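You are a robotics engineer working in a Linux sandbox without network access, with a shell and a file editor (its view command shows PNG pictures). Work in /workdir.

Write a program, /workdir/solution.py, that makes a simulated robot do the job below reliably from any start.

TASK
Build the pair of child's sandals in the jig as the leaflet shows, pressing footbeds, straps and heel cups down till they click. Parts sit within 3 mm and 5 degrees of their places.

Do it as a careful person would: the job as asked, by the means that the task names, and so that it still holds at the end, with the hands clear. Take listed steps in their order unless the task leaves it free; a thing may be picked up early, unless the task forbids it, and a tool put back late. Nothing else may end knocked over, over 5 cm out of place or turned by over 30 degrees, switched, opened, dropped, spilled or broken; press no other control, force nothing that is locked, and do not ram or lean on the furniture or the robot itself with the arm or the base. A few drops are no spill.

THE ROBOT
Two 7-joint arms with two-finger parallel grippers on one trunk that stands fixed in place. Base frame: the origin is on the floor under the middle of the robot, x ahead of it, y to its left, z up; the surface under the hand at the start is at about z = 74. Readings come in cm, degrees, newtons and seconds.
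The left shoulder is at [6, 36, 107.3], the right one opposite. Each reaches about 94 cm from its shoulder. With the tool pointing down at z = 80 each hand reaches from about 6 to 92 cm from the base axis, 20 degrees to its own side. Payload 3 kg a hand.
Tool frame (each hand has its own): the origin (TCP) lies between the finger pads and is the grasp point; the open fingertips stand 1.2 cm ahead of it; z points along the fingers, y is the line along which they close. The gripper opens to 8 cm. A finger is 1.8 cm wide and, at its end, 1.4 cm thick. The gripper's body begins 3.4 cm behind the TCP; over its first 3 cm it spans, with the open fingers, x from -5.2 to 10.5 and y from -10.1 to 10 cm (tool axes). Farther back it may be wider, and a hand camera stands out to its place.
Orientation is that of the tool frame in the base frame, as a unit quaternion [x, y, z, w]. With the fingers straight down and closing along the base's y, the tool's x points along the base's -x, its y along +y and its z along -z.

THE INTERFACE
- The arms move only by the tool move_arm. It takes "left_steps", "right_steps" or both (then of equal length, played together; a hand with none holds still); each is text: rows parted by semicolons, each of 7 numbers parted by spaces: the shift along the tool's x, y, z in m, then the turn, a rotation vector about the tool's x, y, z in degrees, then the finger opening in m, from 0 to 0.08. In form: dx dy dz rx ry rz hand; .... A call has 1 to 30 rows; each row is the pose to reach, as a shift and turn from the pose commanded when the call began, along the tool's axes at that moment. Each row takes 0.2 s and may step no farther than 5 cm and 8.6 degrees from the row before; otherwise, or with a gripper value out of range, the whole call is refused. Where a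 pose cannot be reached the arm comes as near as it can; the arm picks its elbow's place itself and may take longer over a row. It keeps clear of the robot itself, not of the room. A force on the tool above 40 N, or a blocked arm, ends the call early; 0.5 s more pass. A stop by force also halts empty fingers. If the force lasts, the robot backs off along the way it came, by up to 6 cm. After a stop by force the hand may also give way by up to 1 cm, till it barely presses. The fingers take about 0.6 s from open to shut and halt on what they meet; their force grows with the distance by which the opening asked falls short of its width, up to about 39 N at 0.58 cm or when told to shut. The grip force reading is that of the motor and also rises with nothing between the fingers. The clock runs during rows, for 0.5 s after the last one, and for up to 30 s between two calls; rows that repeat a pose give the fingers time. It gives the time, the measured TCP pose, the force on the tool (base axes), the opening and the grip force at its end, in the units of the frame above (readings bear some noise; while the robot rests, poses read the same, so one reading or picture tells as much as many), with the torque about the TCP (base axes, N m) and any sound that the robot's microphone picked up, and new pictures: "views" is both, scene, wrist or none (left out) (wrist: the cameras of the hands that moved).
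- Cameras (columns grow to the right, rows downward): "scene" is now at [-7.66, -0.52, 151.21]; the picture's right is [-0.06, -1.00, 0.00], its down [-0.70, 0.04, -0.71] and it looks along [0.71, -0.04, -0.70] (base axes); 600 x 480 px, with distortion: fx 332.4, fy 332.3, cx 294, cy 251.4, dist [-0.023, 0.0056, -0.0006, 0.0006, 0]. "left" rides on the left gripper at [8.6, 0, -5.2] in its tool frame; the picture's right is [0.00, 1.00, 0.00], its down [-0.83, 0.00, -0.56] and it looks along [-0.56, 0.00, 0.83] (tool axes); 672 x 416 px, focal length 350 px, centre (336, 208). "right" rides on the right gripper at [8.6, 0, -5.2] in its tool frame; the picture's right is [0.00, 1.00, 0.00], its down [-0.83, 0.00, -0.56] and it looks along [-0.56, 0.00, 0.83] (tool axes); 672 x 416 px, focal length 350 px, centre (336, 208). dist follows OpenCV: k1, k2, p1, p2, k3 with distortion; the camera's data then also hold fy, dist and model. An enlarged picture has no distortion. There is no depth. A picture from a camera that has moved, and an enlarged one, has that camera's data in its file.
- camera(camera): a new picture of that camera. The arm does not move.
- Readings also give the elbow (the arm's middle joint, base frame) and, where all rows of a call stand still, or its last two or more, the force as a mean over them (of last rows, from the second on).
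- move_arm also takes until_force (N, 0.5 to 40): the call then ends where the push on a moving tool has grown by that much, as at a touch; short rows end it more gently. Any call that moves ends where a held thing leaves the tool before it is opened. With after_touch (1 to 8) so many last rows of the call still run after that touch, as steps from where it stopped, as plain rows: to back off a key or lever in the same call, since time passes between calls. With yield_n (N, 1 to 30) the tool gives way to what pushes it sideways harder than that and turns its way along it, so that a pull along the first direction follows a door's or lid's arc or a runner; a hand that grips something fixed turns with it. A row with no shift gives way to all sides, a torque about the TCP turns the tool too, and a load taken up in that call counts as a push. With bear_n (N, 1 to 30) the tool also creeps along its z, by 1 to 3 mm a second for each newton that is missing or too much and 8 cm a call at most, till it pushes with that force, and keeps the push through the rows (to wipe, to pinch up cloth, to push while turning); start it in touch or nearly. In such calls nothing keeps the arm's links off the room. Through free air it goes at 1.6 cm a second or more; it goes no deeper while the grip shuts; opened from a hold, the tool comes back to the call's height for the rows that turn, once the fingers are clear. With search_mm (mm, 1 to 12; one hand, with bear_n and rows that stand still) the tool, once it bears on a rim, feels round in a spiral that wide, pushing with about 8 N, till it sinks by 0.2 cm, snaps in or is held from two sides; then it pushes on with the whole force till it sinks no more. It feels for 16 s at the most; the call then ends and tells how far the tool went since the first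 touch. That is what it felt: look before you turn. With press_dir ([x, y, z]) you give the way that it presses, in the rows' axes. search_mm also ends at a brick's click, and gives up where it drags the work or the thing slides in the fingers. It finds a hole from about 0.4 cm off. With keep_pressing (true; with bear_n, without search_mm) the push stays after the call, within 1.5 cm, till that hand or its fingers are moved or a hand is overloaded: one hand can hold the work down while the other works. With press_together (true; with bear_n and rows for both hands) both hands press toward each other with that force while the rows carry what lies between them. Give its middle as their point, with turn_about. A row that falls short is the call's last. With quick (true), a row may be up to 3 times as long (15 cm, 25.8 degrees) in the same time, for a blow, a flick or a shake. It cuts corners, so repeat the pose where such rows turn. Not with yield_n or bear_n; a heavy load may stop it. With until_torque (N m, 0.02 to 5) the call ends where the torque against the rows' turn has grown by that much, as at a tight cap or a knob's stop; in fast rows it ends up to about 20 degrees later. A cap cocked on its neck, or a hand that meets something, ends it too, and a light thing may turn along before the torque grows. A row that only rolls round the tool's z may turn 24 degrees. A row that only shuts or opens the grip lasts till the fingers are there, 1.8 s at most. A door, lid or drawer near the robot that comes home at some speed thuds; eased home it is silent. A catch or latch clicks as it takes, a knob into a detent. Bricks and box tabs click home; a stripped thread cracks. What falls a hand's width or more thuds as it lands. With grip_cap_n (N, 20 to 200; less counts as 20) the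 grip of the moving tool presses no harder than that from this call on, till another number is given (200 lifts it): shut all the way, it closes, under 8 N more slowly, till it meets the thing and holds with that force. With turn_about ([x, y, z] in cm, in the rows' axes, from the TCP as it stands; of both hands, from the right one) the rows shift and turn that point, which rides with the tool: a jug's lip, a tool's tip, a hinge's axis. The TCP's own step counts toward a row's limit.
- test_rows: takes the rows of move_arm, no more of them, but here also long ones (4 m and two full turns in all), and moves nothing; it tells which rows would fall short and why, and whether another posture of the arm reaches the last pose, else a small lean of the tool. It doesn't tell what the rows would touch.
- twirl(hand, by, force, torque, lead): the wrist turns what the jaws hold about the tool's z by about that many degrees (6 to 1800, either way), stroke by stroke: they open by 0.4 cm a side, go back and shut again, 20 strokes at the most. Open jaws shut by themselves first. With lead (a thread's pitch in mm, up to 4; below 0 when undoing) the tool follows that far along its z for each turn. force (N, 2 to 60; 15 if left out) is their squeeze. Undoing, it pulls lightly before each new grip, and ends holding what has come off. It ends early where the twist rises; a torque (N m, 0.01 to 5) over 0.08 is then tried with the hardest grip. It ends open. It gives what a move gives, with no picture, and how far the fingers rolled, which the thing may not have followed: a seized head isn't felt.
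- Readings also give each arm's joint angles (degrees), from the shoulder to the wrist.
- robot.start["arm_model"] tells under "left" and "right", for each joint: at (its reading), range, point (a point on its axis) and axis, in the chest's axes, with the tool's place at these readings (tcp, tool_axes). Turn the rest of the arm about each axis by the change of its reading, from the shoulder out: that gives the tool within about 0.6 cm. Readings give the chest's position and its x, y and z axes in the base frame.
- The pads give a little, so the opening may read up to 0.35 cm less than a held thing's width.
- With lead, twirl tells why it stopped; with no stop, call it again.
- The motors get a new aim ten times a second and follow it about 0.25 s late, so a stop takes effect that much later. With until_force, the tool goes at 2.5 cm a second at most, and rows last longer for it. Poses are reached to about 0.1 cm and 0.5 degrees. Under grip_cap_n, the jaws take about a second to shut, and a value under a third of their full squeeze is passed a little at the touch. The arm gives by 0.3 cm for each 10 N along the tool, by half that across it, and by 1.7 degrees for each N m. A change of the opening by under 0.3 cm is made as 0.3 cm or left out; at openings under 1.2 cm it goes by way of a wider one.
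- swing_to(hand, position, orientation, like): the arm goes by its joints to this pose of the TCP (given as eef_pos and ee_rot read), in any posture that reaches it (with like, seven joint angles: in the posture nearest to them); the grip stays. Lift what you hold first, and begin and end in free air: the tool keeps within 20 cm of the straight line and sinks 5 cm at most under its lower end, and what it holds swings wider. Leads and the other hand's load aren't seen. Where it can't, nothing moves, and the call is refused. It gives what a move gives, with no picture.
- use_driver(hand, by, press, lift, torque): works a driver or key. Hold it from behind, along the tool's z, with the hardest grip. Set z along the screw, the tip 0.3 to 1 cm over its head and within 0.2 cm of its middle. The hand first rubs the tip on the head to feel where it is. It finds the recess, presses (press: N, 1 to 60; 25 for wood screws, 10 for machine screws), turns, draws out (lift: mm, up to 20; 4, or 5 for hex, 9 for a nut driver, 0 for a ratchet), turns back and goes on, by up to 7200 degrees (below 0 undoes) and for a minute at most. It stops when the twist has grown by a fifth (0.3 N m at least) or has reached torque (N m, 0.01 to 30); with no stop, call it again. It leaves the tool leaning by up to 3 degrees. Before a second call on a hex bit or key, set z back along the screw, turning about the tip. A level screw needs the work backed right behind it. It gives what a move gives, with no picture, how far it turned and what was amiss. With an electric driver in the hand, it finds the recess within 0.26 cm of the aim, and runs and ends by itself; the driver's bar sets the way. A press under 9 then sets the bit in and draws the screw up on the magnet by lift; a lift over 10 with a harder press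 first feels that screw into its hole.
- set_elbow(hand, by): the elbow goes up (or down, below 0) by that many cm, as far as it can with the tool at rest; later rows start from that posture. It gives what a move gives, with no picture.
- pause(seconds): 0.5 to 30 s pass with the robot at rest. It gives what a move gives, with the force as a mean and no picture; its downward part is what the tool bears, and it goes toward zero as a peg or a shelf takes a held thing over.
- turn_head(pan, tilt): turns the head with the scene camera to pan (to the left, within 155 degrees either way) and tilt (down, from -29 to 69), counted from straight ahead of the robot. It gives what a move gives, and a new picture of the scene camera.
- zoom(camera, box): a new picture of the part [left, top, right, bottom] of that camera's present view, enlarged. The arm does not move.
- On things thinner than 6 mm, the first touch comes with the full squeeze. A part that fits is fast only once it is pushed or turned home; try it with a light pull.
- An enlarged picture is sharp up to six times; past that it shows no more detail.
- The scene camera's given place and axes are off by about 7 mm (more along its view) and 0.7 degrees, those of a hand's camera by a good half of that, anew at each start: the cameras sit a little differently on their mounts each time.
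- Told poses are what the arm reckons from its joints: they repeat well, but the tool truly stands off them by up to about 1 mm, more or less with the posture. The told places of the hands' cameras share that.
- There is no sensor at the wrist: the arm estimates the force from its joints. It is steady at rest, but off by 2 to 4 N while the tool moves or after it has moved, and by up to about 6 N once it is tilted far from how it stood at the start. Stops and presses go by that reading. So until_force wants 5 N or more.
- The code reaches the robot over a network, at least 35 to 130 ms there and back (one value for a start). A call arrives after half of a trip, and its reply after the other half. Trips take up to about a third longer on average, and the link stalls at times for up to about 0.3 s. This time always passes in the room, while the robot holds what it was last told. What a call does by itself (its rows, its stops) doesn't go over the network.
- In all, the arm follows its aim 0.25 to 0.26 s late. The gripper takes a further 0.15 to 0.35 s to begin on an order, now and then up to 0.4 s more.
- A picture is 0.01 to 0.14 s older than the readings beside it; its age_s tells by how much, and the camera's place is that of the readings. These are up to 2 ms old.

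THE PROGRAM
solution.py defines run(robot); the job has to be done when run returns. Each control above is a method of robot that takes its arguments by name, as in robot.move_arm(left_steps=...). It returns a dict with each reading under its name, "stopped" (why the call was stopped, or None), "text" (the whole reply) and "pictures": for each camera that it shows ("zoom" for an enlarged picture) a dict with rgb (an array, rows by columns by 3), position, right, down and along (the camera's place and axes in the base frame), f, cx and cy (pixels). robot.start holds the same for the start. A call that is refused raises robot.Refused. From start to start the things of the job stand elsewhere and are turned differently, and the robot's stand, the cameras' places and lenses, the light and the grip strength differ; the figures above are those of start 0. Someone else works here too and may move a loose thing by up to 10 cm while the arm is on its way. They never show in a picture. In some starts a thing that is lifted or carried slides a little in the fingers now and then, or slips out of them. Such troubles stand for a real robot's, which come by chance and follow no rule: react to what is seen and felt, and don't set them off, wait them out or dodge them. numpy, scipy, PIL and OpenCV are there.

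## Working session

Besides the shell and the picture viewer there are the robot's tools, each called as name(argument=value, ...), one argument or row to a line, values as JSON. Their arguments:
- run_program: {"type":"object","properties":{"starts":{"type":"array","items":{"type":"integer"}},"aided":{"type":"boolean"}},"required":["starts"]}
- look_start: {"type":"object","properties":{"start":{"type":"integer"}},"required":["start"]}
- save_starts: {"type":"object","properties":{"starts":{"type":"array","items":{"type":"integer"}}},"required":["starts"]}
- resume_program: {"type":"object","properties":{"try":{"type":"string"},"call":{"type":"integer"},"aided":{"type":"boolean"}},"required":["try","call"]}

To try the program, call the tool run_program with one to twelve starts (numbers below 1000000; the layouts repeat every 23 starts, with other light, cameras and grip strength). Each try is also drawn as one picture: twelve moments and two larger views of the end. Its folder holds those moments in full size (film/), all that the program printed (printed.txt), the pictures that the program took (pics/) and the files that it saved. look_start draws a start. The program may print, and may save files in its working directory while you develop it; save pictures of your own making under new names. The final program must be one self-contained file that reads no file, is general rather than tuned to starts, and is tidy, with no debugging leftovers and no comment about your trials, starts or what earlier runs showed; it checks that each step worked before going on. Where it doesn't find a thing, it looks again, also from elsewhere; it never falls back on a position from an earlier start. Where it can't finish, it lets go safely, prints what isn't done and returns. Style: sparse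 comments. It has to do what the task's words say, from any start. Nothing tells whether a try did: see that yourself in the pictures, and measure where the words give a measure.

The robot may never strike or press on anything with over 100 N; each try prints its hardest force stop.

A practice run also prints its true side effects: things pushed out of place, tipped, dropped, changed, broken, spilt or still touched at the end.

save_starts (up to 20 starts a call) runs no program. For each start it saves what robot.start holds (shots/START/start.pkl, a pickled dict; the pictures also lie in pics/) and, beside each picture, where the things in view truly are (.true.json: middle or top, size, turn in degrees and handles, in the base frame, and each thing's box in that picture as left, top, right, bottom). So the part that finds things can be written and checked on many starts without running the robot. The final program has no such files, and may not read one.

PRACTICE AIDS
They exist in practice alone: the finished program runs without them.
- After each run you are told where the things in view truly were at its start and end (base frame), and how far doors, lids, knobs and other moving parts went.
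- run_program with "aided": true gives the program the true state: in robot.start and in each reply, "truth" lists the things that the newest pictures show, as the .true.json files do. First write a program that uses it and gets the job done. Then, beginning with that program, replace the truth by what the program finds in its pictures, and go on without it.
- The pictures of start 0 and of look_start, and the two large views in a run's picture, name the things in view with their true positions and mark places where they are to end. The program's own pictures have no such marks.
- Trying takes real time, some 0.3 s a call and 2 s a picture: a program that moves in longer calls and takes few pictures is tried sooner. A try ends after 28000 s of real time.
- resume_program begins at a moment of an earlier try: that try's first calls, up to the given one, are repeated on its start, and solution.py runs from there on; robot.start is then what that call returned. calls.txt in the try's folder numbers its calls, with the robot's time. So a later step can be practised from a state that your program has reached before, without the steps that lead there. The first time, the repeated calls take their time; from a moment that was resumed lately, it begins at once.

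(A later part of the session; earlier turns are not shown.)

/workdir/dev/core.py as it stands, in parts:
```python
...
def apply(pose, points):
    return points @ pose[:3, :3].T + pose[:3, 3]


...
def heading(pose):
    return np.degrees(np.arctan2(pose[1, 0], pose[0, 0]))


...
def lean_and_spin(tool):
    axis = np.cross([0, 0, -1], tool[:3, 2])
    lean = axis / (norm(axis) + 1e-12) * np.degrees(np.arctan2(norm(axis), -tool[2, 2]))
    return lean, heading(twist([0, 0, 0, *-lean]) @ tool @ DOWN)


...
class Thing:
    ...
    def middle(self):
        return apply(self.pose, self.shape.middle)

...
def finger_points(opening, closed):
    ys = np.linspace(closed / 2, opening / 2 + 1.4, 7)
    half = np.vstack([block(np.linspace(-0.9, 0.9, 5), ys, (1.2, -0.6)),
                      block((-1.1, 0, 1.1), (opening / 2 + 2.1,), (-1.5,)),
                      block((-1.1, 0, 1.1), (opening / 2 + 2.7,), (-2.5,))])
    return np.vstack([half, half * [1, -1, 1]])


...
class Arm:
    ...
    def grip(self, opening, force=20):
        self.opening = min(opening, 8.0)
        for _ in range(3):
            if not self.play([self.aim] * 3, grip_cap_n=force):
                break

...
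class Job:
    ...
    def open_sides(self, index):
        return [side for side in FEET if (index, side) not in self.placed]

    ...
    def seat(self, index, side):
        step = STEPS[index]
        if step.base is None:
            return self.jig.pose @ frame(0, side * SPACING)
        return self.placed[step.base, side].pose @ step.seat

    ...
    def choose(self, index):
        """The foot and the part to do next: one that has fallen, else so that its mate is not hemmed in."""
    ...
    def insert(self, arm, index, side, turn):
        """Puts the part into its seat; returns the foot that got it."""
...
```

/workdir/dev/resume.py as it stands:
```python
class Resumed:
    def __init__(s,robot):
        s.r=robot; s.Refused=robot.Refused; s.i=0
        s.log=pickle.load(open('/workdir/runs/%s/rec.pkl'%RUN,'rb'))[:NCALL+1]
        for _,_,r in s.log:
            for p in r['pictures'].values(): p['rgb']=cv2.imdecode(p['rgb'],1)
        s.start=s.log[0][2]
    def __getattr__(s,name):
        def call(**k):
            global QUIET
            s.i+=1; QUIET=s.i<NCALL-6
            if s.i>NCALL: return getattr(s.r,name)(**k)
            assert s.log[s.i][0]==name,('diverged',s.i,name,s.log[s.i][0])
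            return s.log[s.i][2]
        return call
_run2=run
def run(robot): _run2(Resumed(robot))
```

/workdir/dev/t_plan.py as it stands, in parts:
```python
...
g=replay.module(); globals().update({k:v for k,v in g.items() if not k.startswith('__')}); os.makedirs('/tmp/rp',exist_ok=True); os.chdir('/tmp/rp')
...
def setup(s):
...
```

```bash
cd /workdir && sed -n 1520,1810p solution.py; OVER=0 python3 dev/t_plan.py 19
```

```text
            if arm.clicks > clicks:
                self.done.add((index, side))
            arm.withdraw()
            if arm.clicks > clicks:
                break

    def shoves(self, thing):
        """Ways to slide a part toward free room, best first: the place of the fingertips, their way and their press."""
        relief, points, middle = self.relief(thing), thing.points, thing.middle
        top = points[points[:, 2] > points[:, 2].max() - 0.15].mean(0)
        if thing.shape.flat:
            top = apply(thing.pose, np.array([0, 0, np.vstack(thing.shape.pieces)[:, 2].max()]))
        ways = []
        for yaw in range(0, 360, 15):
            way, across = frame(yaw=yaw)[:3, :2].T
            end = middle + 4 * way
            cost = sum(3 * (relief.gaps(points + far * way, 0) < -0.2).mean() for far in range(1, 5))
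            cost += sum((relief.gaps(level((points + 4 * way)[:, :2], self.floor), margin) < -0.2).mean()
                        for margin in (2.4, 5))
            cost += 0.2 * max(0, -cv2.pointPolygonTest(self.field, end[:2].tolist(), True)) + 0.03 * end[0]
            ways.append((cost + 0.5, top, way, 5))
            lane = points[abs((points - middle) @ across) < 1.2] - middle
            if len(lane):
                rear = lane[lane @ way < (lane @ way).min() + 0.6] + middle
                spot = middle + way * ((lane @ way).min() - 2)
                spot[2] += 0.3 - relief.gap(spot + np.outer(range(7), way), 1.8)
                if spot[2] < rear[:, 2].max() - 0.35:
                    ways.append((cost, spot, way, 0))

        def merit(cost, spot, way, _):
            return cost + sum(norm(spot - at) < 1.5 and way @ along > 0.8 for at, along in self.shoved)

        return [way[1:] for way in sorted(ways, key=lambda way: merit(*way))]

    def shove(self, thing):
        """Slides a part that no hand can take, with the fingertips behind it or on its top."""
        whole, others = self.relief(), self.relief(thing)
        for (spot, way, force), yaw in product(self.shoves(thing), (0, 90)):
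            arm, tool = self.fingertips(frame(*spot, heading(self.jig.pose) + yaw), 0, others if force else whole)
            if arm:
                break
        thing.quality = 0
        self.shoved.append((spot, way))
        self.poise(arm, tool, 0)
        if force:
            arm.feel(raised(tool, -0.6), force, 0.12)
            arm.bear(arm.line(arm.aim, frame(*4 * way) @ arm.aim, 0.3), force)
        elif not arm.feel(tool, 6):
            arm.feel(frame(*4.7 * way) @ tool, 8)
        thing.pose = frame(*0.8 * (arm.pose - tool)[:2, 3]) @ thing.pose
        for other in self.loose:
            other.quality *= cdist(other.points, thing.points).min() > 0.8
        arm.withdraw()

    def sits(self, shot, index, side):
        """Whether the picture shows the part in its seat."""
        step, thing = STEPS[index], self.placed[index, side]
        shape = thing.shape if thing.shape.flat else thing.shape.above(step.depth)
        shot = shot.without(self.above((index, side)))
        seat = self.seat(index, side)
        found = fit([shot], shape, seat, (0.2, 0.2, 0.1 if step.presses else 0.03, 0.5, 0.5, 2), 0.4)
        miss = untwist(inv(seat) @ found.pose)
        thing.pose = upright(found.pose, seat[2, 3]) if shape.flat and found.quality > 0.55 else seat
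        return found.quality > 0.5 and norm(miss[:2]) < 0.3 and miss[2] < 0.45 and abs(miss[5]) < 4

    def verify(self, arm, index, side):
        """Looks at the part just put in."""
        thing = self.placed[index, side]
        shot = arm.look(padded(thing.points, 2))
        if thing.shape not in KINDS[BED]:
            self.check_base(index, side, shot)
        if not self.sits(shot, index, side):
            raise Trouble("%s is not seen in its seat" % title(index, side))
        self.secure(arm, index, side)

    def secure(self, arm, index, side):
        """Presses a part in its seat home, if it needs that, and takes it back if it does not click."""
        if not STEPS[index].presses:
            self.done.add((index, side))
        if (index, side) not in self.done:
            self.press(arm, index, side)
        if (index, side) not in self.done:
            self.take_back(index, side)
            raise Trouble("%s did not click" % title(index, side))

    def take_back(self, index, side):
        """Counts the part, and those that lie on it, as loose again."""
        for other, step in enumerate(STEPS):
            if index in (other, step.base) and (other, side) in self.placed:
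                thing = self.placed.pop((other, side))
                self.done.discard((other, side))
                self.loose.append(Thing(thing.shape, thing.pose, 0))

    def put_aside(self, arm):
        held = arm.held
        self.use(arm)
        arm.move(raised(arm.pose, 2), step=1.5)
        spots = [spot @ turn for spot in self.stopovers(held.shape, self.relief()) for turn in held.shape.turns]
        spot = self.easiest(arm, spots)
        spot = held.source if spot is None else spot
        try:
            self.set_down(arm, spot)
        except self.troubles:
            arm.shunned.append(spot @ inv(held.pose))
            raise

    def wipe(self, arm):
        """Feels for a part that clings to a finger and rubs it off on a free piece of the table."""
        for way in ((-3, 0), (0, -3), (3, 0), (0, 3)) * 2:
            arm.grip(0)
            if arm.width < 0.5:
                break
            self.use(arm)
            relief, grip = self.relief(), tool_pose((0, 0, 1.5))
            spots = self.stopovers(HEEL_CUP, relief, 6) or self.stopovers(HEEL_CUP, relief, 4)
            poses = [spot @ frame(yaw=yaw) for spot, yaw in product(spots, (0, 180))]
            _, spot = self.stance(arm, relief, poses, grip, 0, 8, arm.pose @ DOWN)
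            if spot is None:
                break
            self.travel(arm, raised(spot @ grip, 4))
            arm.grip(8)
            if arm.feel(spot @ grip, 5):
                arm.bear([arm.aim] * 3 + arm.line(arm.aim, arm.aim @ frame(*way), 0.3), 13)
            arm.withdraw()
        arm.grip(8)

    def recover(self):
        """Empties the hands and lifts them."""
        for arm in self.arms:
            for _ in range(3):
                with suppress(*self.troubles):
                    if arm.holding():
                        arm.steady()
                    if arm.holding():
                        self.put_aside(arm)
            with suppress(*self.troubles):
                if arm.holding():
                    arm.feel(raised(arm.aim, self.floor + 1.2 - arm.aim[2, 3]), 5)
                    self.release(arm, None)
                if arm.pose[2, 3] < self.floor + 12:
                    arm.move(raised(arm.pose, self.floor + 13 - arm.pose[2, 3]), step=1.5)
            arm.held = None
        for arm in self.arms:
            with suppress(*self.troubles):
                self.wipe(arm)

    def shift_sandal(self, side, pose):
        """Notes that the footbed, and all that is joined to it, lies at that pose."""
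        change = pose @ inv(self.placed[BED, side].pose)
        for (_, foot), thing in self.placed.items():
            if foot == side:
                thing.pose = change @ thing.pose

    def unseated(self, side, shots):
        """Finds the sandal by its footbed; tells whether it has left its place between the pins."""
        bed, home = self.placed[BED, side], self.home(BED, side)
        others = [thing for key, thing in self.placed.items() if key[0] >= BED and thing is not bed]
        shots = [shot.without(others) for shot in shots]
        found = first = fit(shots, bed.shape, home, (0.2, 0.2, 0.05, 0.3, 0.3, 1), 0.4)
        for yaw in 0, -5, 5:
            wide = fit(shots, bed.shape, home @ frame(0, 0, 0.4, yaw), (1, 1, 0.5, 6, 4, 6), 1.0)
            wide = fit(shots, bed.shape, wide.pose, (0.5, 0.5, 0.3, 4, 2, 3), 0.45)
            if wide.support > max(1.2 * first.support, found.support):
                found = wide
        if found.quality < 0.4:
            return False
        astray = norm(apply(found.pose, bed.shape.points) - apply(home, bed.shape.points), axis=1).max() > 0.5
        self.shift_sandal(side, found.pose if astray else upright(found.pose, home[2, 3]))
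        return astray

    def reseat(self, side):
        """Lifts the sandal by its footbed and sets it between the pins again."""
        bed, home = self.placed[BED, side], self.home(BED, side)
        sole = [self.placed[index, side] for index in range(BED + 1)]
        plan = self.plan(bed, [home], self.relief(*sole))
        if not plan.arm:
            raise Trouble("no hand can take the %s sandal" % FEET[side])
        arm, grasp, goal = plan.arm, bed.pose @ plan.grip, home @ plan.grip
        arm.shunned.append(grasp)
        self.use(arm)
        self.travel(arm, raised(grasp, 5), plan.opening)
        arm.feel(grasp, 7, 0.4)
        arm.grip(0)
        try:
            arm.move(raised(grasp, 1), raised(goal, 1.5), step=0.5)
            arm.feel(raised(goal, -0.6), 8, 0.12)
        finally:
            arm.grip(plan.opening)
        arm.withdraw()

    def audit(self, last):
        """Looks over the jig from three sides and puts right what is amiss after that step."""
        self.survey(last)
        arm, shots = self.arms[1], []
        self.use(arm)
        for yaw, tilt, spin in (0, 20, 180), (-30, 0, 0), (30, 0, 0):
            with suppress(*self.troubles):
                self.view_from(arm, self.jig.pose[:3, 3] + [0, 0, 2], 24, heading(self.jig.pose) + yaw, tilt, spin)
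                shots.append(arm.look(self.jig.points).without(self.loose))
        if not shots:
            raise Trouble("the jig could not be looked at")
        self.doubtful = [(BED, side) for side in FEET if (BED, side) in self.done and self.unseated(side, shots)]
        for _, side in self.doubtful:
            self.reseat(side)
            raise Trouble("the %s sandal had left its place" % FEET[side])
        for index, side in sorted(self.placed):
            if (index, side) not in self.placed or index < BED and (BED, side) in self.placed:
                continue
            if any(self.sits(shot, index, side) for shot in shots):
                self.secure(None, index, side)
            elif STEPS[index].presses and (index, side) in self.done:
                self.doubtful.append((index, side))
            elif (index, side) not in self.done or {shot.shows(self.placed[index, side]) for shot in shots} != {None}:
                self.take_back(index, side)

    def advance(self, index):
        """Brings one part of this step into its seat, or nearer to it."""
        self.survey(index)
        side, thing, plan, direct = self.choose(index)
        if not plan.arm:
            self.shove(thing)
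            return
        try:
            self.pick(thing, plan)
            if direct:
                turn = inv(self.seat(index, side)) @ plan.goal
                self.verify(plan.arm, index, self.insert(plan.arm, index, side, turn))
            else:
                self.set_down(plan.arm, plan.goal)
        except self.troubles:
            plan.arm.shunned.append(plan.source @ plan.grip)
            raise

    def prepare(self):
        self.find_jig()
        self.floor = np.mean([self.calibrate(arm) for arm in self.arms[::-1]])
        self.jig.pose = upright(self.jig.pose, self.floor + BOARD)
        shots = [self.overview(*lookout) for lookout in LOOKOUTS[:3]]
        self.find_leaflet(shots)
        for shot in shots:
            self.observe(shot)
        for index in range(len(STEPS)):
            self.survey(index)
        self.field = cv2.convexHull(np.vstack([t.points[:, :2] for t in [self.jig, *self.loose]]).astype(np.float32))

    def undone(self):
        return [key for key in product(range(len(STEPS)), FEET) if key not in self.done]

    def attempt(self, action, *arguments):
        """Tells whether the action worked; if not, the hands are emptied and lifted."""
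        try:
            action(*arguments)
        except self.troubles as trouble:
            print("Setback:", trouble)
            self.recover()
            return False
        return True

    def build(self):
        self.prepare()
        tries = Counter()
        while self.undone():
            index, side = self.undone()[0]
            tries[index] += 1 if self.lying(index) else 4
            if tries[index] > 24:
                raise Trouble("%s took too many tries" % title(index, side))
            worked = self.attempt(self.advance, index)
            if self.placed and not (worked and self.undone()):
                for _ in range(4):
                    if self.attempt(self.audit, index):
                        break

    def finish(self):
        self.recover()
        for arm in self.arms:
            self.park(arm)


def run(robot):
    job = Job(robot)
    for stage in job.build, job.finish:
        try:
            stage()
        except Exception as error:
            print("Stopped:", error)
    for key in job.undone():
        print("Not done:", title(*key))
    for key in job.doubtful:
        print("Clicked, but not seen in its seat:", title(*key))
19 [ 76. -13.  -4.] [13.  5.] 6s ouR2 ouR19 paL1 paL7 foR1 foR1 toL10> toL14 toR1 inR5 inR2 cuR1 cuR8
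```

```bash
cd /workdir && grep -n -B3 -A4 "over = raised(tool, step.depth + 0.5)" dev/core.py; cat dev/t_plan.py; cat dev/build.py; cat dev/inject.py; grep -n "Plan\|plan" runs/023_start19/log.txt | head
```

```text
1487-        def report(word):  #DBG
1488-            dbg("  " + word, untwist(inv(self.seat(index, side)) @ arm.pose @ held.pose @ inv(turn)), arm.force)  #DBG
1489-
1490:        over = raised(tool, step.depth + 0.5)
1491-        arm.play(arm.line(arm.aim, over) + [over])
1492-        tool = frame(*(tool[:2, 3] - arm.pose[:2, 3]) * 0.6) @ tool
1493-        arm.play([raised(tool, step.depth + 0.18)] * 2)
1494-        clicks = arm.clicks
"""plans every layout offline from the true poses; optional jitter of one part"""
import sys,os,pickle,json,time,types; sys.path.insert(0,'/workdir/dev')
import numpy as np,replay
g=replay.module(); globals().update({k:v for k,v in g.items() if not k.startswith('__')}); os.makedirs('/tmp/rp',exist_ok=True); os.chdir('/tmp/rp')
names=['outsole','pad','footbed','toe','instep','cup']
def setup(s):
    st=pickle.load(open(f'/workdir/shots/{s}/start.pkl','rb'));rb=types.SimpleNamespace(start=st,Refused=KeyError)
    job=Job(rb); T={}
    for c in ('scene','left','right'):
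        for o in json.load(open(f'/workdir/shots/{s}/pics/000_{c}.true.json'))['things']: T[(o['name'],tuple(o['centre']))]=o
    for o in T.values():
        for i,n in enumerate(names):
            if n in o['name']:
                sh=STEPS[i].shapes[-1 if 'right' in o['name'] else 1]
                job.loose.append(Thing(sh,frame(*o['centre'][:2],74,o['yaw']+90)@frame(*-sh.middle[:2])))
    best=None
    for arm in job.arms:
        shot=Shot(st['pictures'][arm.name],arm)
        for blob,_ in shot.blobs(JIG,74.8):
            _,pose=shot.match(JIG,blob,74.4,[frame(yaw=y) for y in range(-20,21,4)])[0]
            f=fit([shot],JIG,pose,(1,1,.5,.5,.5,5),1.)
            if abs(f.pose[1,3])<25 and (best is None or f.quality>best[0].quality): best=(f,shot)
    job.jig=Thing(JIG,upright(best[0].pose,74.8)); job.find_leaflet([Shot(st['pictures'][a.name],a) for a in job.arms])
    job.room=(min(job.room[0],job.jig.pose[1,3]-61),max(job.room[1],job.jig.pose[1,3]+60))
    job.field=cv2.convexHull(np.vstack([t.points[:,:2] for t in [job.jig,*job.loose]]).astype(np.float32))
    return job
def simulate(job):
    out=[]
    for i in range(6):
        for _ in range(6):
            if not job.open_sides(i): break
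            try:
                side,thing,plan,direct=job.choose(i)
                if not plan.arm: raise Trouble('no plan')
            except Trouble as e:
                out.append('FAIL '+str(e)+str([t.middle.round() for t in job.lying(i)]))
                for side in job.open_sides(i): job.placed[i,side]=Thing(STEPS[i].shapes[side],job.seat(i,side))
                job.loose=[t for t in job.loose if t not in job.lying(i)]; break
            out.append('%s%s%.0f%s'%(names[i][:2],plan.arm.name[0].upper(),plan.cost,('' if direct else '>')+('T' if i in (3,4) and apart(plan.source,plan.goal)[1]>100 else '')))
            job.loose.remove(thing)
            if direct: job.placed[i,side]=Thing(thing.shape,job.seat(i,side))
            else: job.loose.append(Thing(thing.shape,plan.goal))
    return out
if __name__=='__main__':
  g['dbg']=lambda *a:None
  for s in map(int,sys.argv[1:]):
    job=setup(s); t0=time.time(); out=simulate(job)
    print(s,pp(job.jig.pose)[[0,1,5]].round(),(inv(job.jig.pose)@job.leaflet.pose)[:2,3].round(),'%.0fs'%(time.time()-t0),*out,flush=True)
import sys,re
src=open('/workdir/dev/core.py').read()
if 'final' in sys.argv:
    src=''.join(l for l in src.splitlines(True) if not l.rstrip().endswith('#DBG'))
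else:
    src+='\n'+open('/workdir/dev/debug.py').read()
    for a in sys.argv[1:]:
        if a.startswith('resume:'): src+='\nRUN,NCALL=%r,%s\n'%tuple(a.split(':')[1:])+open('/workdir/dev/resume.py').read()
        else: src+='\n'+open(a).read()
compile(src,'solution.py','exec')
open('/workdir/solution.py','w').write(src)
import ast,builtins,symtable
def walk(t):
    yield t
    for c in t.get_children(): yield from walk(c)
top=symtable.symtable(src,'s','exec'); defined={x.get_name() for x in top.get_symbols() if x.is_assigned() or x.is_imported() or x.is_namespace()}
used={x.get_name() for t in walk(top) for x in t.get_symbols() if x.is_referenced() and x.is_global()}
bad=used-defined-set(dir(builtins))
tree=ast.parse(src); attrs={n.attr for n in ast.walk(tree) if isinstance(n,ast.Attribute) and isinstance(n.ctx,ast.Load)}
have={n.name for n in ast.walk(tree) if isinstance(n,ast.FunctionDef)}|{n.attr for n in ast.walk(tree) if isinstance(n,ast.Attribute) and isinstance(n.ctx,ast.Store)}|{'CELL','CORNER','SIZE'}
bad|={n.attr for n in ast.walk(tree) if isinstance(n,ast.Attribute) and isinstance(n.value,ast.Name) and n.value.id in('self','arm','helper','held','thing','shot','job') and n.attr not in have and not n.attr.startswith('_')}
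if bad: print('UNDEFINED',bad); open('/workdir/solution.py','w').write('def run(robot):\n    raise SystemExit("undefined names")\n'); sys.exit(1)
if 'final' in sys.argv: print('unused',defined-used-{'run'},{n.name for c in ast.walk(tree) if isinstance(c,ast.ClassDef) for n in c.body if isinstance(n,ast.FunctionDef)}-attrs-{'__init__'})
import random
_play=Arm.play; _state={}
def _dropping(self,poses,**options):
    if not _state: _state.update(rng=random.Random(str(self.robot.start['right_eef_pos'])+str(self.robot.start['pictures']['left']['rgb'].sum())),left=3,kinds=set())
    rng=_state['rng']
    if self.holding() and self.opening==0 and not options and len(poses)>7 and _state['left'] and self.held.shape.colour not in _state['kinds'] and rng.random()<0.28:
        _state['left']-=1; _state['kinds'].add(self.held.shape.colour); k=rng.randrange(2,len(poses))
        stop=_play(self,poses[:k])
        if stop: return stop
        dbg('DROP',self.held.shape.name,(self.pose@self.held.pose)[:3,3],_n[0])
        self.opening=min(8,self.held.width+1); _play(self,[poses[k-1]]*3); _play(self,self.line(self.aim,raised(self.aim,5))); self.opening=0; _play(self,[self.aim]*4)
        return 'test drop'
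    return _play(self,poses,**options)
Arm.play=_dropping
```

```bash
cd /workdir && sed -i '1489s/^$/  #DBG/' dev/core.py && sed -n 1484,1491p dev/core.py; cat > /tmp/t19.py <<'E'
import sys; sys.path.insert(0,'/workdir/dev')
from t_plan import *
g['dbg']=lambda *a:None
for s in map(int,sys.argv[1:]):
  job=setup(s)
  for i in (0,1,2):
    for _ in range(4):
        if not job.open_sides(i): break
        side,thing,plan,direct=job.choose(i)
        if i!=1:
            tips=apply(plan.grip,finger_points(plan.opening,plan.width))[:,2].min()
            print(s,i,side,thing.middle.round(1),round(heading(thing.pose)),plan.arm.name,round(plan.cost,1),direct,'tip',round(tips,2),'st',plan.grip[:3,3].round(1),'lean',norm(lean_and_spin(plan.source@plan.grip)[0]).round())
        job.loose.remove(thing)
        if direct: job.placed[i,side]=Thing(thing.shape,job.seat(i,side))
        else: job.loose.append(Thing(thing.shape,plan.goal))
E
OVER=0 python3 /tmp/t19.py 19; grep -n "outsole" runs/023_start19/log.txt | head -20
```

```text
            self.hover(arm, index, side, turn)
        tool = self.seat(index, side) @ turn @ inv(held.pose)

        def report(word):  #DBG
            dbg("  " + word, untwist(inv(self.seat(index, side)) @ arm.pose @ held.pose @ inv(turn)), arm.force)  #DBG
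  #DBG
        over = raised(tool, step.depth + 0.5)
        arm.play(arm.line(arm.aim, over) + [over])
19 0 1 [66.3 14.9 75. ] -14 right 2.0 True tip 0.22 st [-1.6  0.1  1.6] lean 10.0
19 0 -1 [73.8  2.9 75. ] -4 right 19.2 True tip 0.22 st [-4.6 -0.1  1.7] lean 25.0
19 2 1 [ 68.9 -29.2  74.6] 15 right 0.7 True tip 0.25 st [-1.5  0.1  1.4] lean 0.0
19 2 -1 [ 69.6 -40.9  74.6] -13 right 0.7 True tip 0.25 st [-1.5 -0.1  1.4] lean 0.0
6:   . right outsole [73.56, 2.81, 75.0] -4.39 1.0
7:   . left outsole [66.23, 14.78, 75.0] -13.85 0.98
18:PLAN left outsole 1 1.87 True right [-1.55, 1.56, -10.0, -0.0] 7.23 39
19:pick left outsole right [66.29, 14.86, 74.08, 0.01, -0.01, -13.82] 1.0
28:sits left outsole 1 [-0.11, 0.01, 0.09, 0.1, -0.15, -0.56] 0.99
29:PLAN right outsole -1 7.12 True right [-1.53, 1.49, 5.0, 180.0] 6.43 62
30:pick right outsole right [73.81, 2.95, 74.07, 0.0, 0.01, -4.43] 0.93
39:sits right outsole -1 [-0.03, 0.05, 0.07, -0.03, 0.07, 0.23] 0.92
44:  base left outsole [0.0, 0.02, -0.03, 0.01, 0.01, 0.01] 0.94
46:  base left outsole [0.01, 0.02, -0.03, 0.0, -0.01, -0.03] 0.86
49:  base left outsole [0.01, -0.02, -0.01, 0.01, -0.0, 0.03] 0.96
55:  base right outsole [-0.02, 0.04, 0.02, -0.02, 0.01, 0.07] 0.95
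57:  base right outsole [0.04, 0.01, 0.01, -0.03, 0.01, 0.0] 0.93
60:  base right outsole [-0.02, -0.01, 0.02, 0.02, 0.0, -0.09] 0.97
66:  base left outsole [0.05, -0.03, 0.03, 0.02, 0.01, 0.03] 0.92
81:  base right outsole [0.04, -0.04, 0.03, 0.03, 0.03, 0.01] 0.95
```

```bash
cd /workdir && cp dev/core.py dev/core_v9.py && python3 dev/build.py
```

```text
(no output)
```

run_program(
  starts=[59,60,61,62,63,64,65,66,67,68],
)

```text
start 59: the program ran to its end; ended at 740 s after 425 calls; force stops 0; side effects: none; picture: runs/041_start59/film.png
truly, at the start (base frame, cm): white left-foot outsole middle [63.2, 21.3, 74.8], turned -96.0 degrees; blue heel pad middle [58.5, 28.8, 74.8], turned -56.0 degrees; white right-foot outsole middle [69.6, 11.6, 74.8], turned -96.0 degrees; blue heel pad middle [76.5, 18.5, 74.8], turned -55.0 degrees; yellow left-foot footbed middle [69.5, -25.5, 74.6], turned -95.0 degrees; pink toe strap middle [82.5, 16.5, 75.9], turned -91.0 degrees; teal instep strap middle [83.5, -28.0, 76.4], turned -102.0 degrees; purple heel cup middle [62.4, -49.4, 75.7], turned -112.0 degrees; yellow right-foot footbed middle [63.2, -35.8, 74.6], turned -92.0 degrees; pink toe strap middle [81.5, 8.6, 75.9], turned -94.0 degrees; teal instep strap middle [88.2, -34.9, 76.4], turned -105.0 degrees; purple heel cup middle [73.3, -48.2, 75.7], turned -90.0 degrees; door lever middle [39.7, 61.0, 102.1], turned to -0.0 degrees (shut 0.0, open 40.0)
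truly, at the end (base frame, cm): white left-foot outsole middle [73.7, -3.5, 75.6], turned -92.0 degrees; blue heel pad middle [68.0, -13.7, 76.2], turned -46.0 degrees; white right-foot outsole middle [73.2, -13.9, 75.6], turned -92.0 degrees; blue heel pad middle [68.6, -3.3, 76.2], turned -66.0 degrees; yellow left-foot footbed middle [73.7, -3.5, 76.4], turned -92.0 degrees; pink toe strap middle [77.3, -3.6, 78.1], turned -92.0 degrees; teal instep strap middle [73.1, -3.5, 78.6], turned -92.0 degrees; purple heel cup middle [67.6, -3.2, 77.9], turned -92.0 degrees; yellow right-foot footbed middle [73.2, -13.9, 76.4], turned -92.0 degrees; pink toe strap middle [76.8, -13.9, 78.1], turned -92.0 degrees; teal instep strap middle [72.6, -13.8, 78.6], turned -92.0 degrees; purple heel cup middle [67.1, -13.7, 77.9], turned -91.0 degrees; door lever middle [39.7, 61.0, 102.1], turned to -0.0 degrees (shut 0.0, open 40.0)
truly, parts that move: door lever turns from 0 (shut) to 40 (open) degrees: -0 at the start, -0 to -0 on the way, -0 at the end
SWING right [-44.0, 9.4, 41.3, 127.2, -8.5, 46.0, -157.2] [60.0, -39.0, 96.0, -179.9, 0.0, -20.0] 33
  swung [-5.3, 7.1, 2.2, 127.4, -0.6, 45.6, -162.7] [60.0, -39.0, 96.0, 179.8, -0.0, -20.0]
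Setback: the heel pad does not lie as it seemed to
cpu 27 calls 425

start 60: the program ran to its end; ended at 656 s after 395 calls; force stops 0; side effects: none; picture: runs/041_start60/film.png
truly, at the start (base frame, cm): white left-foot outsole middle [66.7, 20.9, 74.8], turned -97.0 degrees; blue heel pad middle [82.0, 25.6, 74.8], turned -93.0 degrees; white right-foot outsole middle [70.2, 9.5, 74.8], turned -75.0 degrees; blue heel pad middle [67.4, 28.1, 74.8], turned -93.0 degrees; yellow left-foot footbed middle [69.5, -23.8, 74.6], turned -74.0 degrees; pink toe strap middle [83.4, 16.2, 75.9], turned -102.0 degrees; teal instep strap middle [84.4, -30.1, 76.4], turned -93.0 degrees; purple heel cup middle [66.6, -47.6, 75.7], turned -99.0 degrees; yellow right-foot footbed middle [63.2, -35.3, 74.6], turned -82.0 degrees; pink toe strap middle [83.6, 6.2, 75.9], turned -75.0 degrees; teal instep strap middle [82.6, -38.9, 76.4], turned -70.0 degrees; purple heel cup middle [83.4, -50.0, 75.7], turned -78.0 degrees; door lever middle [40.1, 60.6, 102.1], turned to -0.0 degrees (shut 0.0, open 40.0); sandal leaflet middle [100.5, -0.8, 87.3], turned -83.0 degrees
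truly, at the end (base frame, cm): white left-foot outsole middle [74.6, -3.6, 75.6], turned -92.0 degrees; blue heel pad middle [69.1, -13.8, 76.2], turned -68.0 degrees; white right-foot outsole middle [74.3, -14.1, 75.6], turned -92.0 degrees; blue heel pad middle [69.5, -3.5, 76.2], turned -117.0 degrees; yellow left-foot footbed middle [74.6, -3.6, 76.4], turned -92.0 degrees; pink toe strap middle [78.2, -3.8, 78.1], turned -92.0 degrees; teal instep strap middle [74.0, -3.6, 78.6], turned -92.0 degrees; purple heel cup middle [68.5, -3.4, 77.9], turned -92.0 degrees; yellow right-foot footbed middle [74.3, -14.1, 76.4], turned -92.0 degrees; pink toe strap middle [77.9, -14.2, 78.1], turned -92.0 degrees; teal instep strap middle [73.7, -14.0, 78.6], turned -92.0 degrees; purple heel cup middle [68.2, -13.8, 77.9], turned -92.0 degrees; door lever middle [40.1, 60.6, 102.1], turned to -0.0 degrees (shut 0.0, open 40.0)
truly, parts that move: door lever turns from 0 (shut) to 40 (open) degrees: -0 at the start, -0 to -0 on the way, -0 at the end
cpu 24 calls 395

start 61: the program ran to its end; ended at 649 s after 386 calls; force stops 0; side effects: none; picture: runs/041_start61/film.png
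truly, at the start (base frame, cm): white left-foot outsole middle [71.3, 18.8, 74.8], turned -90.0 degrees; blue heel pad middle [69.5, 28.0, 74.8], turned -106.0 degrees; white right-foot outsole middle [67.5, 8.7, 74.8], turned -81.0 degrees; blue heel pad middle [79.4, 29.4, 74.8], turned -116.0 degrees; yellow left-foot footbed middle [69.5, -26.8, 74.6], turned -103.0 degrees; pink toe strap middle [90.3, 19.5, 75.9], turned -75.0 degrees; teal instep strap middle [84.8, -26.5, 76.4], turned -106.0 degrees; purple heel cup middle [65.5, -48.5, 75.7], turned -100.0 degrees; yellow right-foot footbed middle [67.4, -37.8, 74.6], turned -102.0 degrees; pink toe strap middle [83.4, 6.0, 75.9], turned -121.0 degrees; teal instep strap middle [82.5, -41.2, 76.4], turned -114.0 degrees; purple heel cup middle [73.4, -52.5, 75.7], turned -120.0 degrees; door lever middle [45.0, 60.3, 102.1], turned to -0.0 degrees (shut 0.0, open 40.0)
truly, at the end (base frame, cm): white left-foot outsole middle [76.5, -5.4, 75.6], turned -94.0 degrees; blue heel pad middle [71.3, -5.0, 76.2], turned -122.0 degrees; white right-foot outsole middle [75.6, -15.8, 75.6], turned -94.0 degrees; blue heel pad middle [70.5, -15.4, 76.2], turned -106.0 degrees; yellow left-foot footbed middle [76.5, -5.4, 76.4], turned -95.0 degrees; pink toe strap middle [80.1, -5.7, 78.1], turned -95.0 degrees; teal instep strap middle [75.9, -5.4, 78.6], turned -94.0 degrees; purple heel cup middle [70.4, -5.0, 77.9], turned -95.0 degrees; yellow right-foot footbed middle [75.6, -15.8, 76.4], turned -94.0 degrees; pink toe strap middle [79.2, -16.0, 78.1], turned -94.0 degrees; teal instep strap middle [75.0, -15.8, 78.6], turned -94.0 degrees; purple heel cup middle [69.6, -15.4, 77.9], turned -94.0 degrees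; door lever middle [45.0, 60.3, 102.1], turned to -0.0 degrees (shut 0.0, open 40.0)
truly, parts that move: door lever turns from 0 (shut) to 40 (open) degrees: -0 at the start, -0 to -0 on the way, -0 at the end
SWING right [-44.5, 9.3, 41.8, 127.3, -8.8, 46.0, -156.8] [60.0, -39.0, 96.0, 179.9, -0.1, -20.1] 33
  swung [-6.3, 7.0, 3.2, 127.4, -0.5, 45.5, -162.8] [60.0, -39.0, 96.0, -179.9, -0.1, -20.0]
cpu 26 calls 386

start 62: the program ran to its end; ended at 762 s after 425 calls; force stops 0; side effects: none; picture: runs/041_start62/film.png
truly, at the start (base frame, cm): white left-foot outsole middle [71.5, 17.5, 74.8], turned -90.0 degrees; blue heel pad middle [60.0, 15.7, 74.8], turned -88.0 degrees; white right-foot outsole middle [69.6, 5.7, 74.8], turned -110.0 degrees; blue heel pad middle [73.9, 28.6, 74.8], turned -67.0 degrees; yellow left-foot footbed middle [61.8, -24.5, 74.6], turned -120.0 degrees; pink toe strap middle [82.8, 18.5, 75.9], turned -92.0 degrees; teal instep strap middle [77.2, -30.5, 76.4], turned -75.0 degrees; purple heel cup middle [64.8, -49.3, 75.7], turned -93.0 degrees; yellow right-foot footbed middle [66.6, -39.0, 74.6], turned -90.0 degrees; pink toe strap middle [81.6, 5.6, 75.9], turned -87.0 degrees; teal instep strap middle [78.9, -41.3, 76.4], turned -98.0 degrees; purple heel cup middle [71.5, -47.7, 75.7], turned -115.0 degrees; door lever middle [40.2, 60.1, 102.1], turned to -0.0 degrees (shut 0.0, open 40.0)
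truly, at the end (base frame, cm): white left-foot outsole middle [73.5, -4.7, 75.6], turned -93.0 degrees; blue heel pad middle [67.7, -14.8, 76.2], turned -108.0 degrees; white right-foot outsole middle [72.9, -15.2, 75.6], turned -93.0 degrees; blue heel pad middle [68.3, -4.5, 76.2], turned -88.0 degrees; yellow left-foot footbed middle [73.5, -4.7, 76.4], turned -94.0 degrees; pink toe strap middle [77.1, -5.0, 78.1], turned -94.0 degrees; teal instep strap middle [72.9, -4.7, 78.6], turned -94.0 degrees; purple heel cup middle [67.4, -4.4, 77.9], turned -94.0 degrees; yellow right-foot footbed middle [72.9, -15.2, 76.4], turned -93.0 degrees; pink toe strap middle [76.5, -15.4, 78.1], turned -93.0 degrees; teal instep strap middle [72.3, -15.1, 78.6], turned -93.0 degrees; purple heel cup middle [66.8, -14.8, 77.9], turned -93.0 degrees; door lever middle [40.2, 60.1, 102.1], turned to -0.0 degrees (shut 0.0, open 40.0)
truly, parts that move: door lever turns from 0 (shut) to 40 (open) degrees: -0 at the start, -0 to -0 on the way, -0 at the end
SWING right [-44.6, 9.4, 41.9, 127.3, -8.7, 45.8, -157.1] [60.0, -39.0, 96.0, -180.0, -0.2, -20.0] 34
  swung [-5.7, 7.0, 2.5, 127.4, -0.6, 45.5, -162.7] [60.0, -39.0, 96.0, 179.9, -0.1, -20.0]
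Setback: the left outsole does not lie as it seemed to
Setback: the toe strap is not where it was
cpu 37 calls 425

start 63: the program ran to its end; ended at 749 s after 437 calls; force stops 0; side effects: none; picture: runs/041_start63/film.png
truly, at the start (base frame, cm): white left-foot outsole middle [65.8, 25.6, 74.8], turned -82.0 degrees; blue heel pad middle [62.1, 33.7, 74.8], turned -109.0 degrees; white right-foot outsole middle [66.8, 12.4, 74.8], turned -80.0 degrees; blue heel pad middle [78.0, 38.5, 74.8], turned -120.0 degrees; yellow left-foot footbed middle [63.8, -20.4, 74.6], turned -86.0 degrees; pink toe strap middle [83.5, 23.3, 75.9], turned -112.0 degrees; teal instep strap middle [77.8, -26.6, 76.4], turned -65.0 degrees; purple heel cup middle [71.7, -42.8, 75.7], turned -106.0 degrees; yellow right-foot footbed middle [63.9, -30.2, 74.6], turned -89.0 degrees; pink toe strap middle [87.2, 8.6, 75.9], turned -71.0 degrees; teal instep strap middle [79.5, -16.6, 76.4], turned -128.0 degrees; purple heel cup middle [76.6, -33.8, 75.7], turned -91.0 degrees; door lever middle [37.3, 64.3, 102.1], turned to -0.0 degrees (shut 0.0, open 40.0)
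truly, at the end (base frame, cm): white left-foot outsole middle [75.5, 2.3, 75.6], turned -88.0 degrees; blue heel pad middle [70.7, -8.3, 76.2], turned -90.0 degrees; white right-foot outsole middle [75.9, -8.2, 75.6], turned -88.0 degrees; blue heel pad middle [70.3, 2.1, 76.2], turned -146.0 degrees; yellow left-foot footbed middle [75.5, 2.3, 76.4], turned -88.0 degrees; pink toe strap middle [79.1, 2.3, 78.1], turned -88.0 degrees; teal instep strap middle [74.9, 2.2, 78.6], turned -88.0 degrees; purple heel cup middle [69.4, 2.0, 77.9], turned -88.0 degrees; yellow right-foot footbed middle [75.9, -8.2, 76.4], turned -88.0 degrees; pink toe strap middle [79.5, -8.0, 78.1], turned -88.0 degrees; teal instep strap middle [75.3, -8.2, 78.6], turned -88.0 degrees; purple heel cup middle [69.8, -8.4, 77.9], turned -88.0 degrees; door lever middle [37.3, 64.3, 102.1], turned to -0.0 degrees (shut 0.0, open 40.0)
truly, parts that move: door lever turns from 0 (shut) to 40 (open) degrees: -0 at the start, -0 to -0 on the way, -0 at the end
Setback: the instep strap is not in the fingers as it should be
cpu 28 calls 437

start 64: the program ran to its end; ended at 654 s after 384 calls; force stops 0; side effects: none; picture: runs/041_start64/film.png
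truly, at the start (base frame, cm): white left-foot outsole middle [72.7, 15.3, 74.8], turned -100.0 degrees; blue heel pad middle [59.7, 12.0, 74.8], turned -127.0 degrees; white right-foot outsole middle [71.9, 3.0, 74.8], turned -115.0 degrees; blue heel pad middle [75.3, 25.4, 74.8], turned -66.0 degrees; yellow left-foot footbed middle [62.5, -28.7, 74.6], turned -111.0 degrees; pink toe strap middle [85.3, 15.2, 75.9], turned -89.0 degrees; teal instep strap middle [77.5, -28.9, 76.4], turned -134.0 degrees; purple heel cup middle [62.1, -51.5, 75.7], turned -104.0 degrees; yellow right-foot footbed middle [62.7, -41.1, 74.6], turned -82.0 degrees; pink toe strap middle [84.1, 1.8, 75.9], turned -89.0 degrees; teal instep strap middle [79.9, -41.2, 76.4], turned -97.0 degrees; purple heel cup middle [76.9, -54.5, 75.7], turned -70.0 degrees; door lever middle [45.5, 57.6, 102.1], turned to -0.0 degrees (shut 0.0, open 40.0)
truly, at the end (base frame, cm): white left-foot outsole middle [74.5, -9.3, 75.6], turned -96.0 degrees; blue heel pad middle [68.2, -19.1, 76.2], turned -148.0 degrees; white right-foot outsole middle [73.3, -19.7, 75.6], turned -97.0 degrees; blue heel pad middle [69.4, -8.7, 76.2], turned -72.0 degrees; yellow left-foot footbed middle [74.5, -9.3, 76.4], turned -96.0 degrees; pink toe strap middle [78.1, -9.7, 78.1], turned -96.0 degrees; teal instep strap middle [73.9, -9.2, 78.6], turned -96.0 degrees; purple heel cup middle [68.5, -8.6, 77.9], turned -97.0 degrees; yellow right-foot footbed middle [73.3, -19.7, 76.4], turned -97.0 degrees; pink toe strap middle [76.9, -20.1, 78.1], turned -97.0 degrees; teal instep strap middle [72.8, -19.6, 78.6], turned -97.0 degrees; purple heel cup middle [67.3, -19.0, 77.9], turned -96.0 degrees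; door lever middle [45.5, 57.6, 102.1], turned to -0.0 degrees (shut 0.0, open 40.0)
truly, parts that move: door lever turns from 0 (shut) to 40 (open) degrees: -0 at the start, -0 to -0 on the way, -0 at the end
SWING right [-59.2, 12.9, 56.9, 127.0, -14.8, 46.8, -152.9] [60.0, -39.0, 96.0, 180.0, 0.0, -19.8] 109
  swung [-13.4, 7.1, 10.2, 127.4, -1.8, 45.6, -162.1] [60.0, -39.0, 96.0, -180.0, -0.1, -19.9]
cpu 23 calls 384

start 65: the program ran to its end; ended at 648 s after 390 calls; force stops 0; side effects: none; picture: runs/041_start65/film.png
truly, at the start (base frame, cm): white left-foot outsole middle [66.3, 14.9, 74.8], turned -104.0 degrees; blue heel pad middle [62.5, 25.6, 74.8], turned -90.0 degrees; white right-foot outsole middle [73.8, 2.9, 74.8], turned -94.0 degrees; blue heel pad middle [78.9, 12.2, 74.8], turned -87.0 degrees; yellow left-foot footbed middle [68.9, -29.2, 74.6], turned -75.0 degrees; pink toe strap middle [81.1, 19.6, 75.9], turned -60.0 degrees; teal instep strap middle [81.8, -34.1, 76.4], turned -91.0 degrees; purple heel cup middle [64.3, -50.2, 75.7], turned -101.0 degrees; yellow right-foot footbed middle [69.6, -40.8, 74.6], turned -103.0 degrees; pink toe strap middle [85.0, 5.3, 75.9], turned -97.0 degrees; teal instep strap middle [81.8, -41.5, 76.4], turned -83.0 degrees; purple heel cup middle [87.3, -38.9, 75.7], turned -114.0 degrees; door lever middle [44.6, 57.7, 102.1], turned to -0.0 degrees (shut 0.0, open 40.0)
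truly, at the end (base frame, cm): white left-foot outsole middle [76.3, -7.9, 75.6], turned -95.0 degrees; blue heel pad middle [70.4, -17.9, 76.2], turned -63.0 degrees; white right-foot outsole middle [75.6, -18.3, 75.6], turned -94.0 degrees; blue heel pad middle [71.2, -7.5, 76.2], turned -60.0 degrees; yellow left-foot footbed middle [76.3, -7.9, 76.4], turned -95.0 degrees; pink toe strap middle [79.9, -8.2, 78.1], turned -95.0 degrees; teal instep strap middle [75.7, -7.9, 78.6], turned -95.0 degrees; purple heel cup middle [70.3, -7.4, 77.9], turned -95.0 degrees; yellow right-foot footbed middle [75.6, -18.3, 76.4], turned -94.0 degrees; pink toe strap middle [79.2, -18.6, 78.1], turned -94.0 degrees; teal instep strap middle [75.0, -18.3, 78.6], turned -94.0 degrees; purple heel cup middle [69.5, -17.8, 77.9], turned -94.0 degrees; door lever middle [44.6, 57.7, 102.1], turned to -0.0 degrees (shut 0.0, open 40.0)
truly, parts that move: door lever turns from 0 (shut) to 40 (open) degrees: -0 at the start, -0 to -0 on the way, -0 at the end
cpu 26 calls 390

start 66: the program ran to its end; ended at 1885 s after 722 calls; force stops 0; side effects: none; picture: runs/041_start66/film.png
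truly, at the start (base frame, cm): white left-foot outsole middle [70.4, 26.3, 74.8], turned -80.0 degrees; blue heel pad middle [62.7, 37.0, 74.8], turned -105.0 degrees; white right-foot outsole middle [64.1, 12.8, 74.8], turned -102.0 degrees; blue heel pad middle [78.5, 34.6, 74.8], turned -97.0 degrees; yellow left-foot footbed middle [66.8, -19.0, 74.6], turned -82.0 degrees; pink toe strap middle [82.6, 27.2, 75.9], turned -81.0 degrees; teal instep strap middle [78.3, -17.0, 76.4], turned -79.0 degrees; purple heel cup middle [68.3, -40.9, 75.7], turned -64.0 degrees; yellow right-foot footbed middle [66.7, -31.1, 74.6], turned -96.0 degrees; pink toe strap middle [82.8, 18.1, 75.9], turned -100.0 degrees; teal instep strap middle [84.0, -22.0, 76.4], turned -116.0 degrees; purple heel cup middle [77.7, -44.9, 75.7], turned -123.0 degrees; door lever middle [35.9, 64.4, 102.1], turned to -0.0 degrees (shut 0.0, open 40.0)
truly, at the end (base frame, cm): white left-foot outsole middle [70.4, 26.3, 74.8], turned -80.0 degrees; blue heel pad middle [62.7, 37.0, 74.8], turned -105.0 degrees; white right-foot outsole middle [64.1, 12.8, 74.8], turned -102.0 degrees; blue heel pad middle [78.5, 34.6, 74.8], turned -97.0 degrees; yellow left-foot footbed middle [66.8, -19.0, 74.6], turned -82.0 degrees; pink toe strap middle [82.6, 27.2, 75.9], turned -81.0 degrees; teal instep strap middle [78.3, -17.0, 76.4], turned -79.0 degrees; purple heel cup middle [68.3, -40.9, 75.7], turned -64.0 degrees; yellow right-foot footbed middle [66.7, -31.1, 74.6], turned -96.0 degrees; pink toe strap middle [82.8, 18.1, 75.9], turned -100.0 degrees; teal instep strap middle [84.0, -22.0, 76.4], turned -116.0 degrees; purple heel cup middle [77.7, -44.9, 75.7], turned -123.0 degrees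; door lever middle [35.9, 64.4, 102.1], turned to -0.0 degrees (shut 0.0, open 40.0)
truly, parts that move: door lever turns from 0 (shut) to 40 (open) degrees: -0 at the start, -0 to -0 on the way, -0 at the end
Setback: the left outsole was not found
Setback: the left outsole was not found
SWING left [37.9, 9.3, -41.6, 127.4, 9.0, 45.9, -9.6] [60.0, 39.0, 96.0, -179.7, 0.1, -180.0] 340
  swung [4.0, 7.1, -7.3, 127.4, 1.4, 45.5, -4.2] [60.0, 39.0, 96.0, -179.9, 0.1, -180.0]
SWING right [39.3, 9.4, -42.9, 127.4, 8.7, 45.8, -9.2] [60.0, -39.0, 96.0, -179.8, 0.2, 179.9] 345
  swung [3.9, 7.1, -7.2, 127.3, 1.5, 45.8, -4.3] [59.9, -39.0, 96.0, 179.8, -0.1, -180.0]
Setback: the left outsole was not found
SWING left [44.2, 10.5, -48.0, 127.1, 10.9, 46.3, -11.1] [60.0, 39.0, 96.0, 180.0, 0.0, 179.8] 449
  swung [6.2, 7.1, -9.5, 127.4, 1.9, 45.6, -4.7] [60.0, 39.0, 96.0, -179.8, 0.0, 179.9]
Setback: the left outsole was not found
SWING left [39.5, 9.6, -43.1, 127.2, 8.8, 46.1, -9.5] [60.0, 39.0, 96.0, 179.8, -0.0, 179.9] 507
  swung [4.2, 7.1, -7.5, 127.3, 1.5, 45.8, -4.4] [60.0, 39.0, 96.0, -179.8, -0.1, 179.8]
SWING right [41.9, 10.1, -45.7, 127.2, 10.0, 46.1, -10.3] [60.0, -39.0, 96.0, 180.0, 0.1, 180.0] 512
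  swung [4.3, 7.2, -7.6, 127.2, 1.2, 45.9, -4.1] [60.0, -39.0, 96.0, -179.9, -0.1, -179.9]
Setback: the left outsole was not found
SWING left [45.7, 10.9, -49.6, 127.0, 11.5, 46.6, -11.4] [60.0, 39.0, 96.0, -179.9, -0.2, 179.9] 612
  swung [5.6, 7.2, -8.9, 127.1, 1.8, 46.1, -4.6] [60.0, 39.0, 96.0, -179.8, -0.3, 179.9]
SWING right [46.5, 3.0, -42.5, 127.8, 2.5, 46.7, 2.2] [60.0, -32.0, 100.0, -180.0, 3.3, -179.8] 628
  swung [9.2, 2.4, -4.9, 127.4, 0.0, 47.4, 4.0] [60.0, -32.0, 100.0, -180.0, 2.7, -179.8]
Setback: the left outsole was not found
Stopped: the left outsole took too many tries
Not done: the left outsole
Not done: the right outsole
Not done: the left heel pad
Not done: the right heel pad
Not done: the left footbed
Not done: the right footbed
Not done: the left toe strap
Not done: the right toe strap
Not done: the left instep strap
Not done: the right instep strap
Not done: the left heel cup
Not done: the right heel cup
cpu 70 calls 722

start 67: the program ran to its end; ended at 662 s after 385 calls; force stops 0; side effects: none; picture: runs/041_start67/film.png
truly, at the start (base frame, cm): white left-foot outsole middle [68.9, 26.8, 74.8], turned -85.0 degrees; blue heel pad middle [60.8, 35.3, 74.8], turned -111.0 degrees; white right-foot outsole middle [66.9, 15.5, 74.8], turned -102.0 degrees; blue heel pad middle [67.7, 35.6, 74.8], turned -85.0 degrees; yellow left-foot footbed middle [67.1, -17.2, 74.6], turned -90.0 degrees; pink toe strap middle [81.9, 23.6, 75.9], turned -110.0 degrees; teal instep strap middle [83.7, -15.6, 76.4], turned -57.0 degrees; purple heel cup middle [59.6, -40.0, 75.7], turned -58.0 degrees; yellow right-foot footbed middle [71.4, -30.1, 74.6], turned -89.0 degrees; pink toe strap middle [82.1, 12.4,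 75.9], turned -75.0 degrees; teal instep strap middle [86.7, -30.4, 76.4], turned -108.0 degrees; purple heel cup middle [79.6, -41.6, 75.7], turned -69.0 degrees; door lever middle [33.0, 63.5, 102.1], turned to -0.0 degrees (shut 0.0, open 40.0); sandal leaflet middle [99.2, -2.1, 87.3], turned -85.0 degrees
truly, at the end (base frame, cm): white left-foot outsole middle [73.9, 3.2, 75.6], turned -86.0 degrees; blue heel pad middle [68.8, 2.8, 76.2], turned -137.0 degrees; white right-foot outsole middle [74.7, -7.3, 75.6], turned -86.0 degrees; blue heel pad middle [69.5, -7.6, 76.2], turned -113.0 degrees; yellow left-foot footbed middle [73.9, 3.2, 76.4], turned -86.0 degrees; pink toe strap middle [77.5, 3.4, 78.1], turned -86.0 degrees; teal instep strap middle [73.3, 3.1, 78.6], turned -86.0 degrees; purple heel cup middle [67.9, 2.7, 77.9], turned -86.0 degrees; yellow right-foot footbed middle [74.7, -7.3, 76.4], turned -86.0 degrees; pink toe strap middle [78.3, -7.0, 78.1], turned -86.0 degrees; teal instep strap middle [74.1, -7.3, 78.6], turned -86.0 degrees; purple heel cup middle [68.6, -7.7, 77.9], turned -86.0 degrees; door lever middle [33.0, 63.5, 102.1], turned to -0.0 degrees (shut 0.0, open 40.0)
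truly, parts that move: door lever turns from 0 (shut) to 40 (open) degrees: -0 at the start, -0 to -0 on the way, -0 at the end
SWING right [-54.1, 10.9, 51.7, 127.4, -11.6, 46.2, -155.0] [59.9, -38.9, 96.0, -179.8, -0.1, -19.9] 131
  swung [-12.5, 7.0, 9.5, 127.5, -1.7, 45.7, -162.0] [59.9, -38.9, 96.0, 179.9, -0.0, -19.9]
cpu 22 calls 385

start 68: the program ran to its end; ended at 636 s after 376 calls; force stops 0; side effects: none; picture: runs/041_start68/film.png
truly, at the start (base frame, cm): white left-foot outsole middle [66.1, 32.2, 74.8], turned -77.0 degrees; blue heel pad middle [64.1, 42.8, 74.8], turned -64.0 degrees; white right-foot outsole middle [67.1, 17.9, 74.8], turned -63.0 degrees; blue heel pad middle [78.9, 40.3, 74.8], turned -58.0 degrees; yellow left-foot footbed middle [70.8, -16.3, 74.6], turned -65.0 degrees; pink toe strap middle [88.4, 32.8, 75.9], turned -74.0 degrees; teal instep strap middle [84.0, -16.4, 76.4], turned -76.0 degrees; purple heel cup middle [70.1, -35.8, 75.7], turned -60.0 degrees; yellow right-foot footbed middle [65.7, -27.8, 74.6], turned -83.0 degrees; pink toe strap middle [84.1, 20.7, 75.9], turned -50.0 degrees; teal instep strap middle [90.5, -24.1, 76.4], turned -117.0 degrees; purple heel cup middle [78.3, -27.7, 75.7], turned -99.0 degrees; door lever middle [31.0, 67.1, 102.1], turned to -0.0 degrees (shut 0.0, open 40.0)
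truly, at the end (base frame, cm): white left-foot outsole middle [74.5, 8.7, 75.6], turned -84.0 degrees; blue heel pad middle [69.3, 8.1, 76.2], turned -90.0 degrees; white right-foot outsole middle [75.8, -1.8, 75.6], turned -83.0 degrees; blue heel pad middle [70.6, -2.3, 76.2], turned -87.0 degrees; yellow left-foot footbed middle [74.5, 8.7, 76.4], turned -84.0 degrees; pink toe strap middle [78.0, 9.0, 78.1], turned -84.0 degrees; teal instep strap middle [73.9, 8.6, 78.6], turned -84.0 degrees; purple heel cup middle [68.4, 8.0, 77.9], turned -84.0 degrees; yellow right-foot footbed middle [75.8, -1.8, 76.4], turned -84.0 degrees; pink toe strap middle [79.3, -1.3, 78.1], turned -84.0 degrees; teal instep strap middle [75.2, -1.8, 78.6], turned -83.0 degrees; purple heel cup middle [69.7, -2.4, 77.9], turned -84.0 degrees; door lever middle [31.0, 67.1, 102.1], turned to -0.0 degrees (shut 0.0, open 40.0)
truly, parts that move: door lever turns from 0 (shut) to 40 (open) degrees: -0 at the start, -0 to -0 on the way, -0 at the end
SWING right [-43.1, 9.1, 40.4, 127.4, -8.5, 45.7, -157.4] [60.0, -39.0, 96.1, 179.9, -0.4, -19.7] 33
  swung [-5.8, 7.0, 2.6, 127.5, -0.3, 45.4, -163.1] [60.0, -39.0, 96.0, -179.9, -0.1, -19.9]
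cpu 24 calls 376
```

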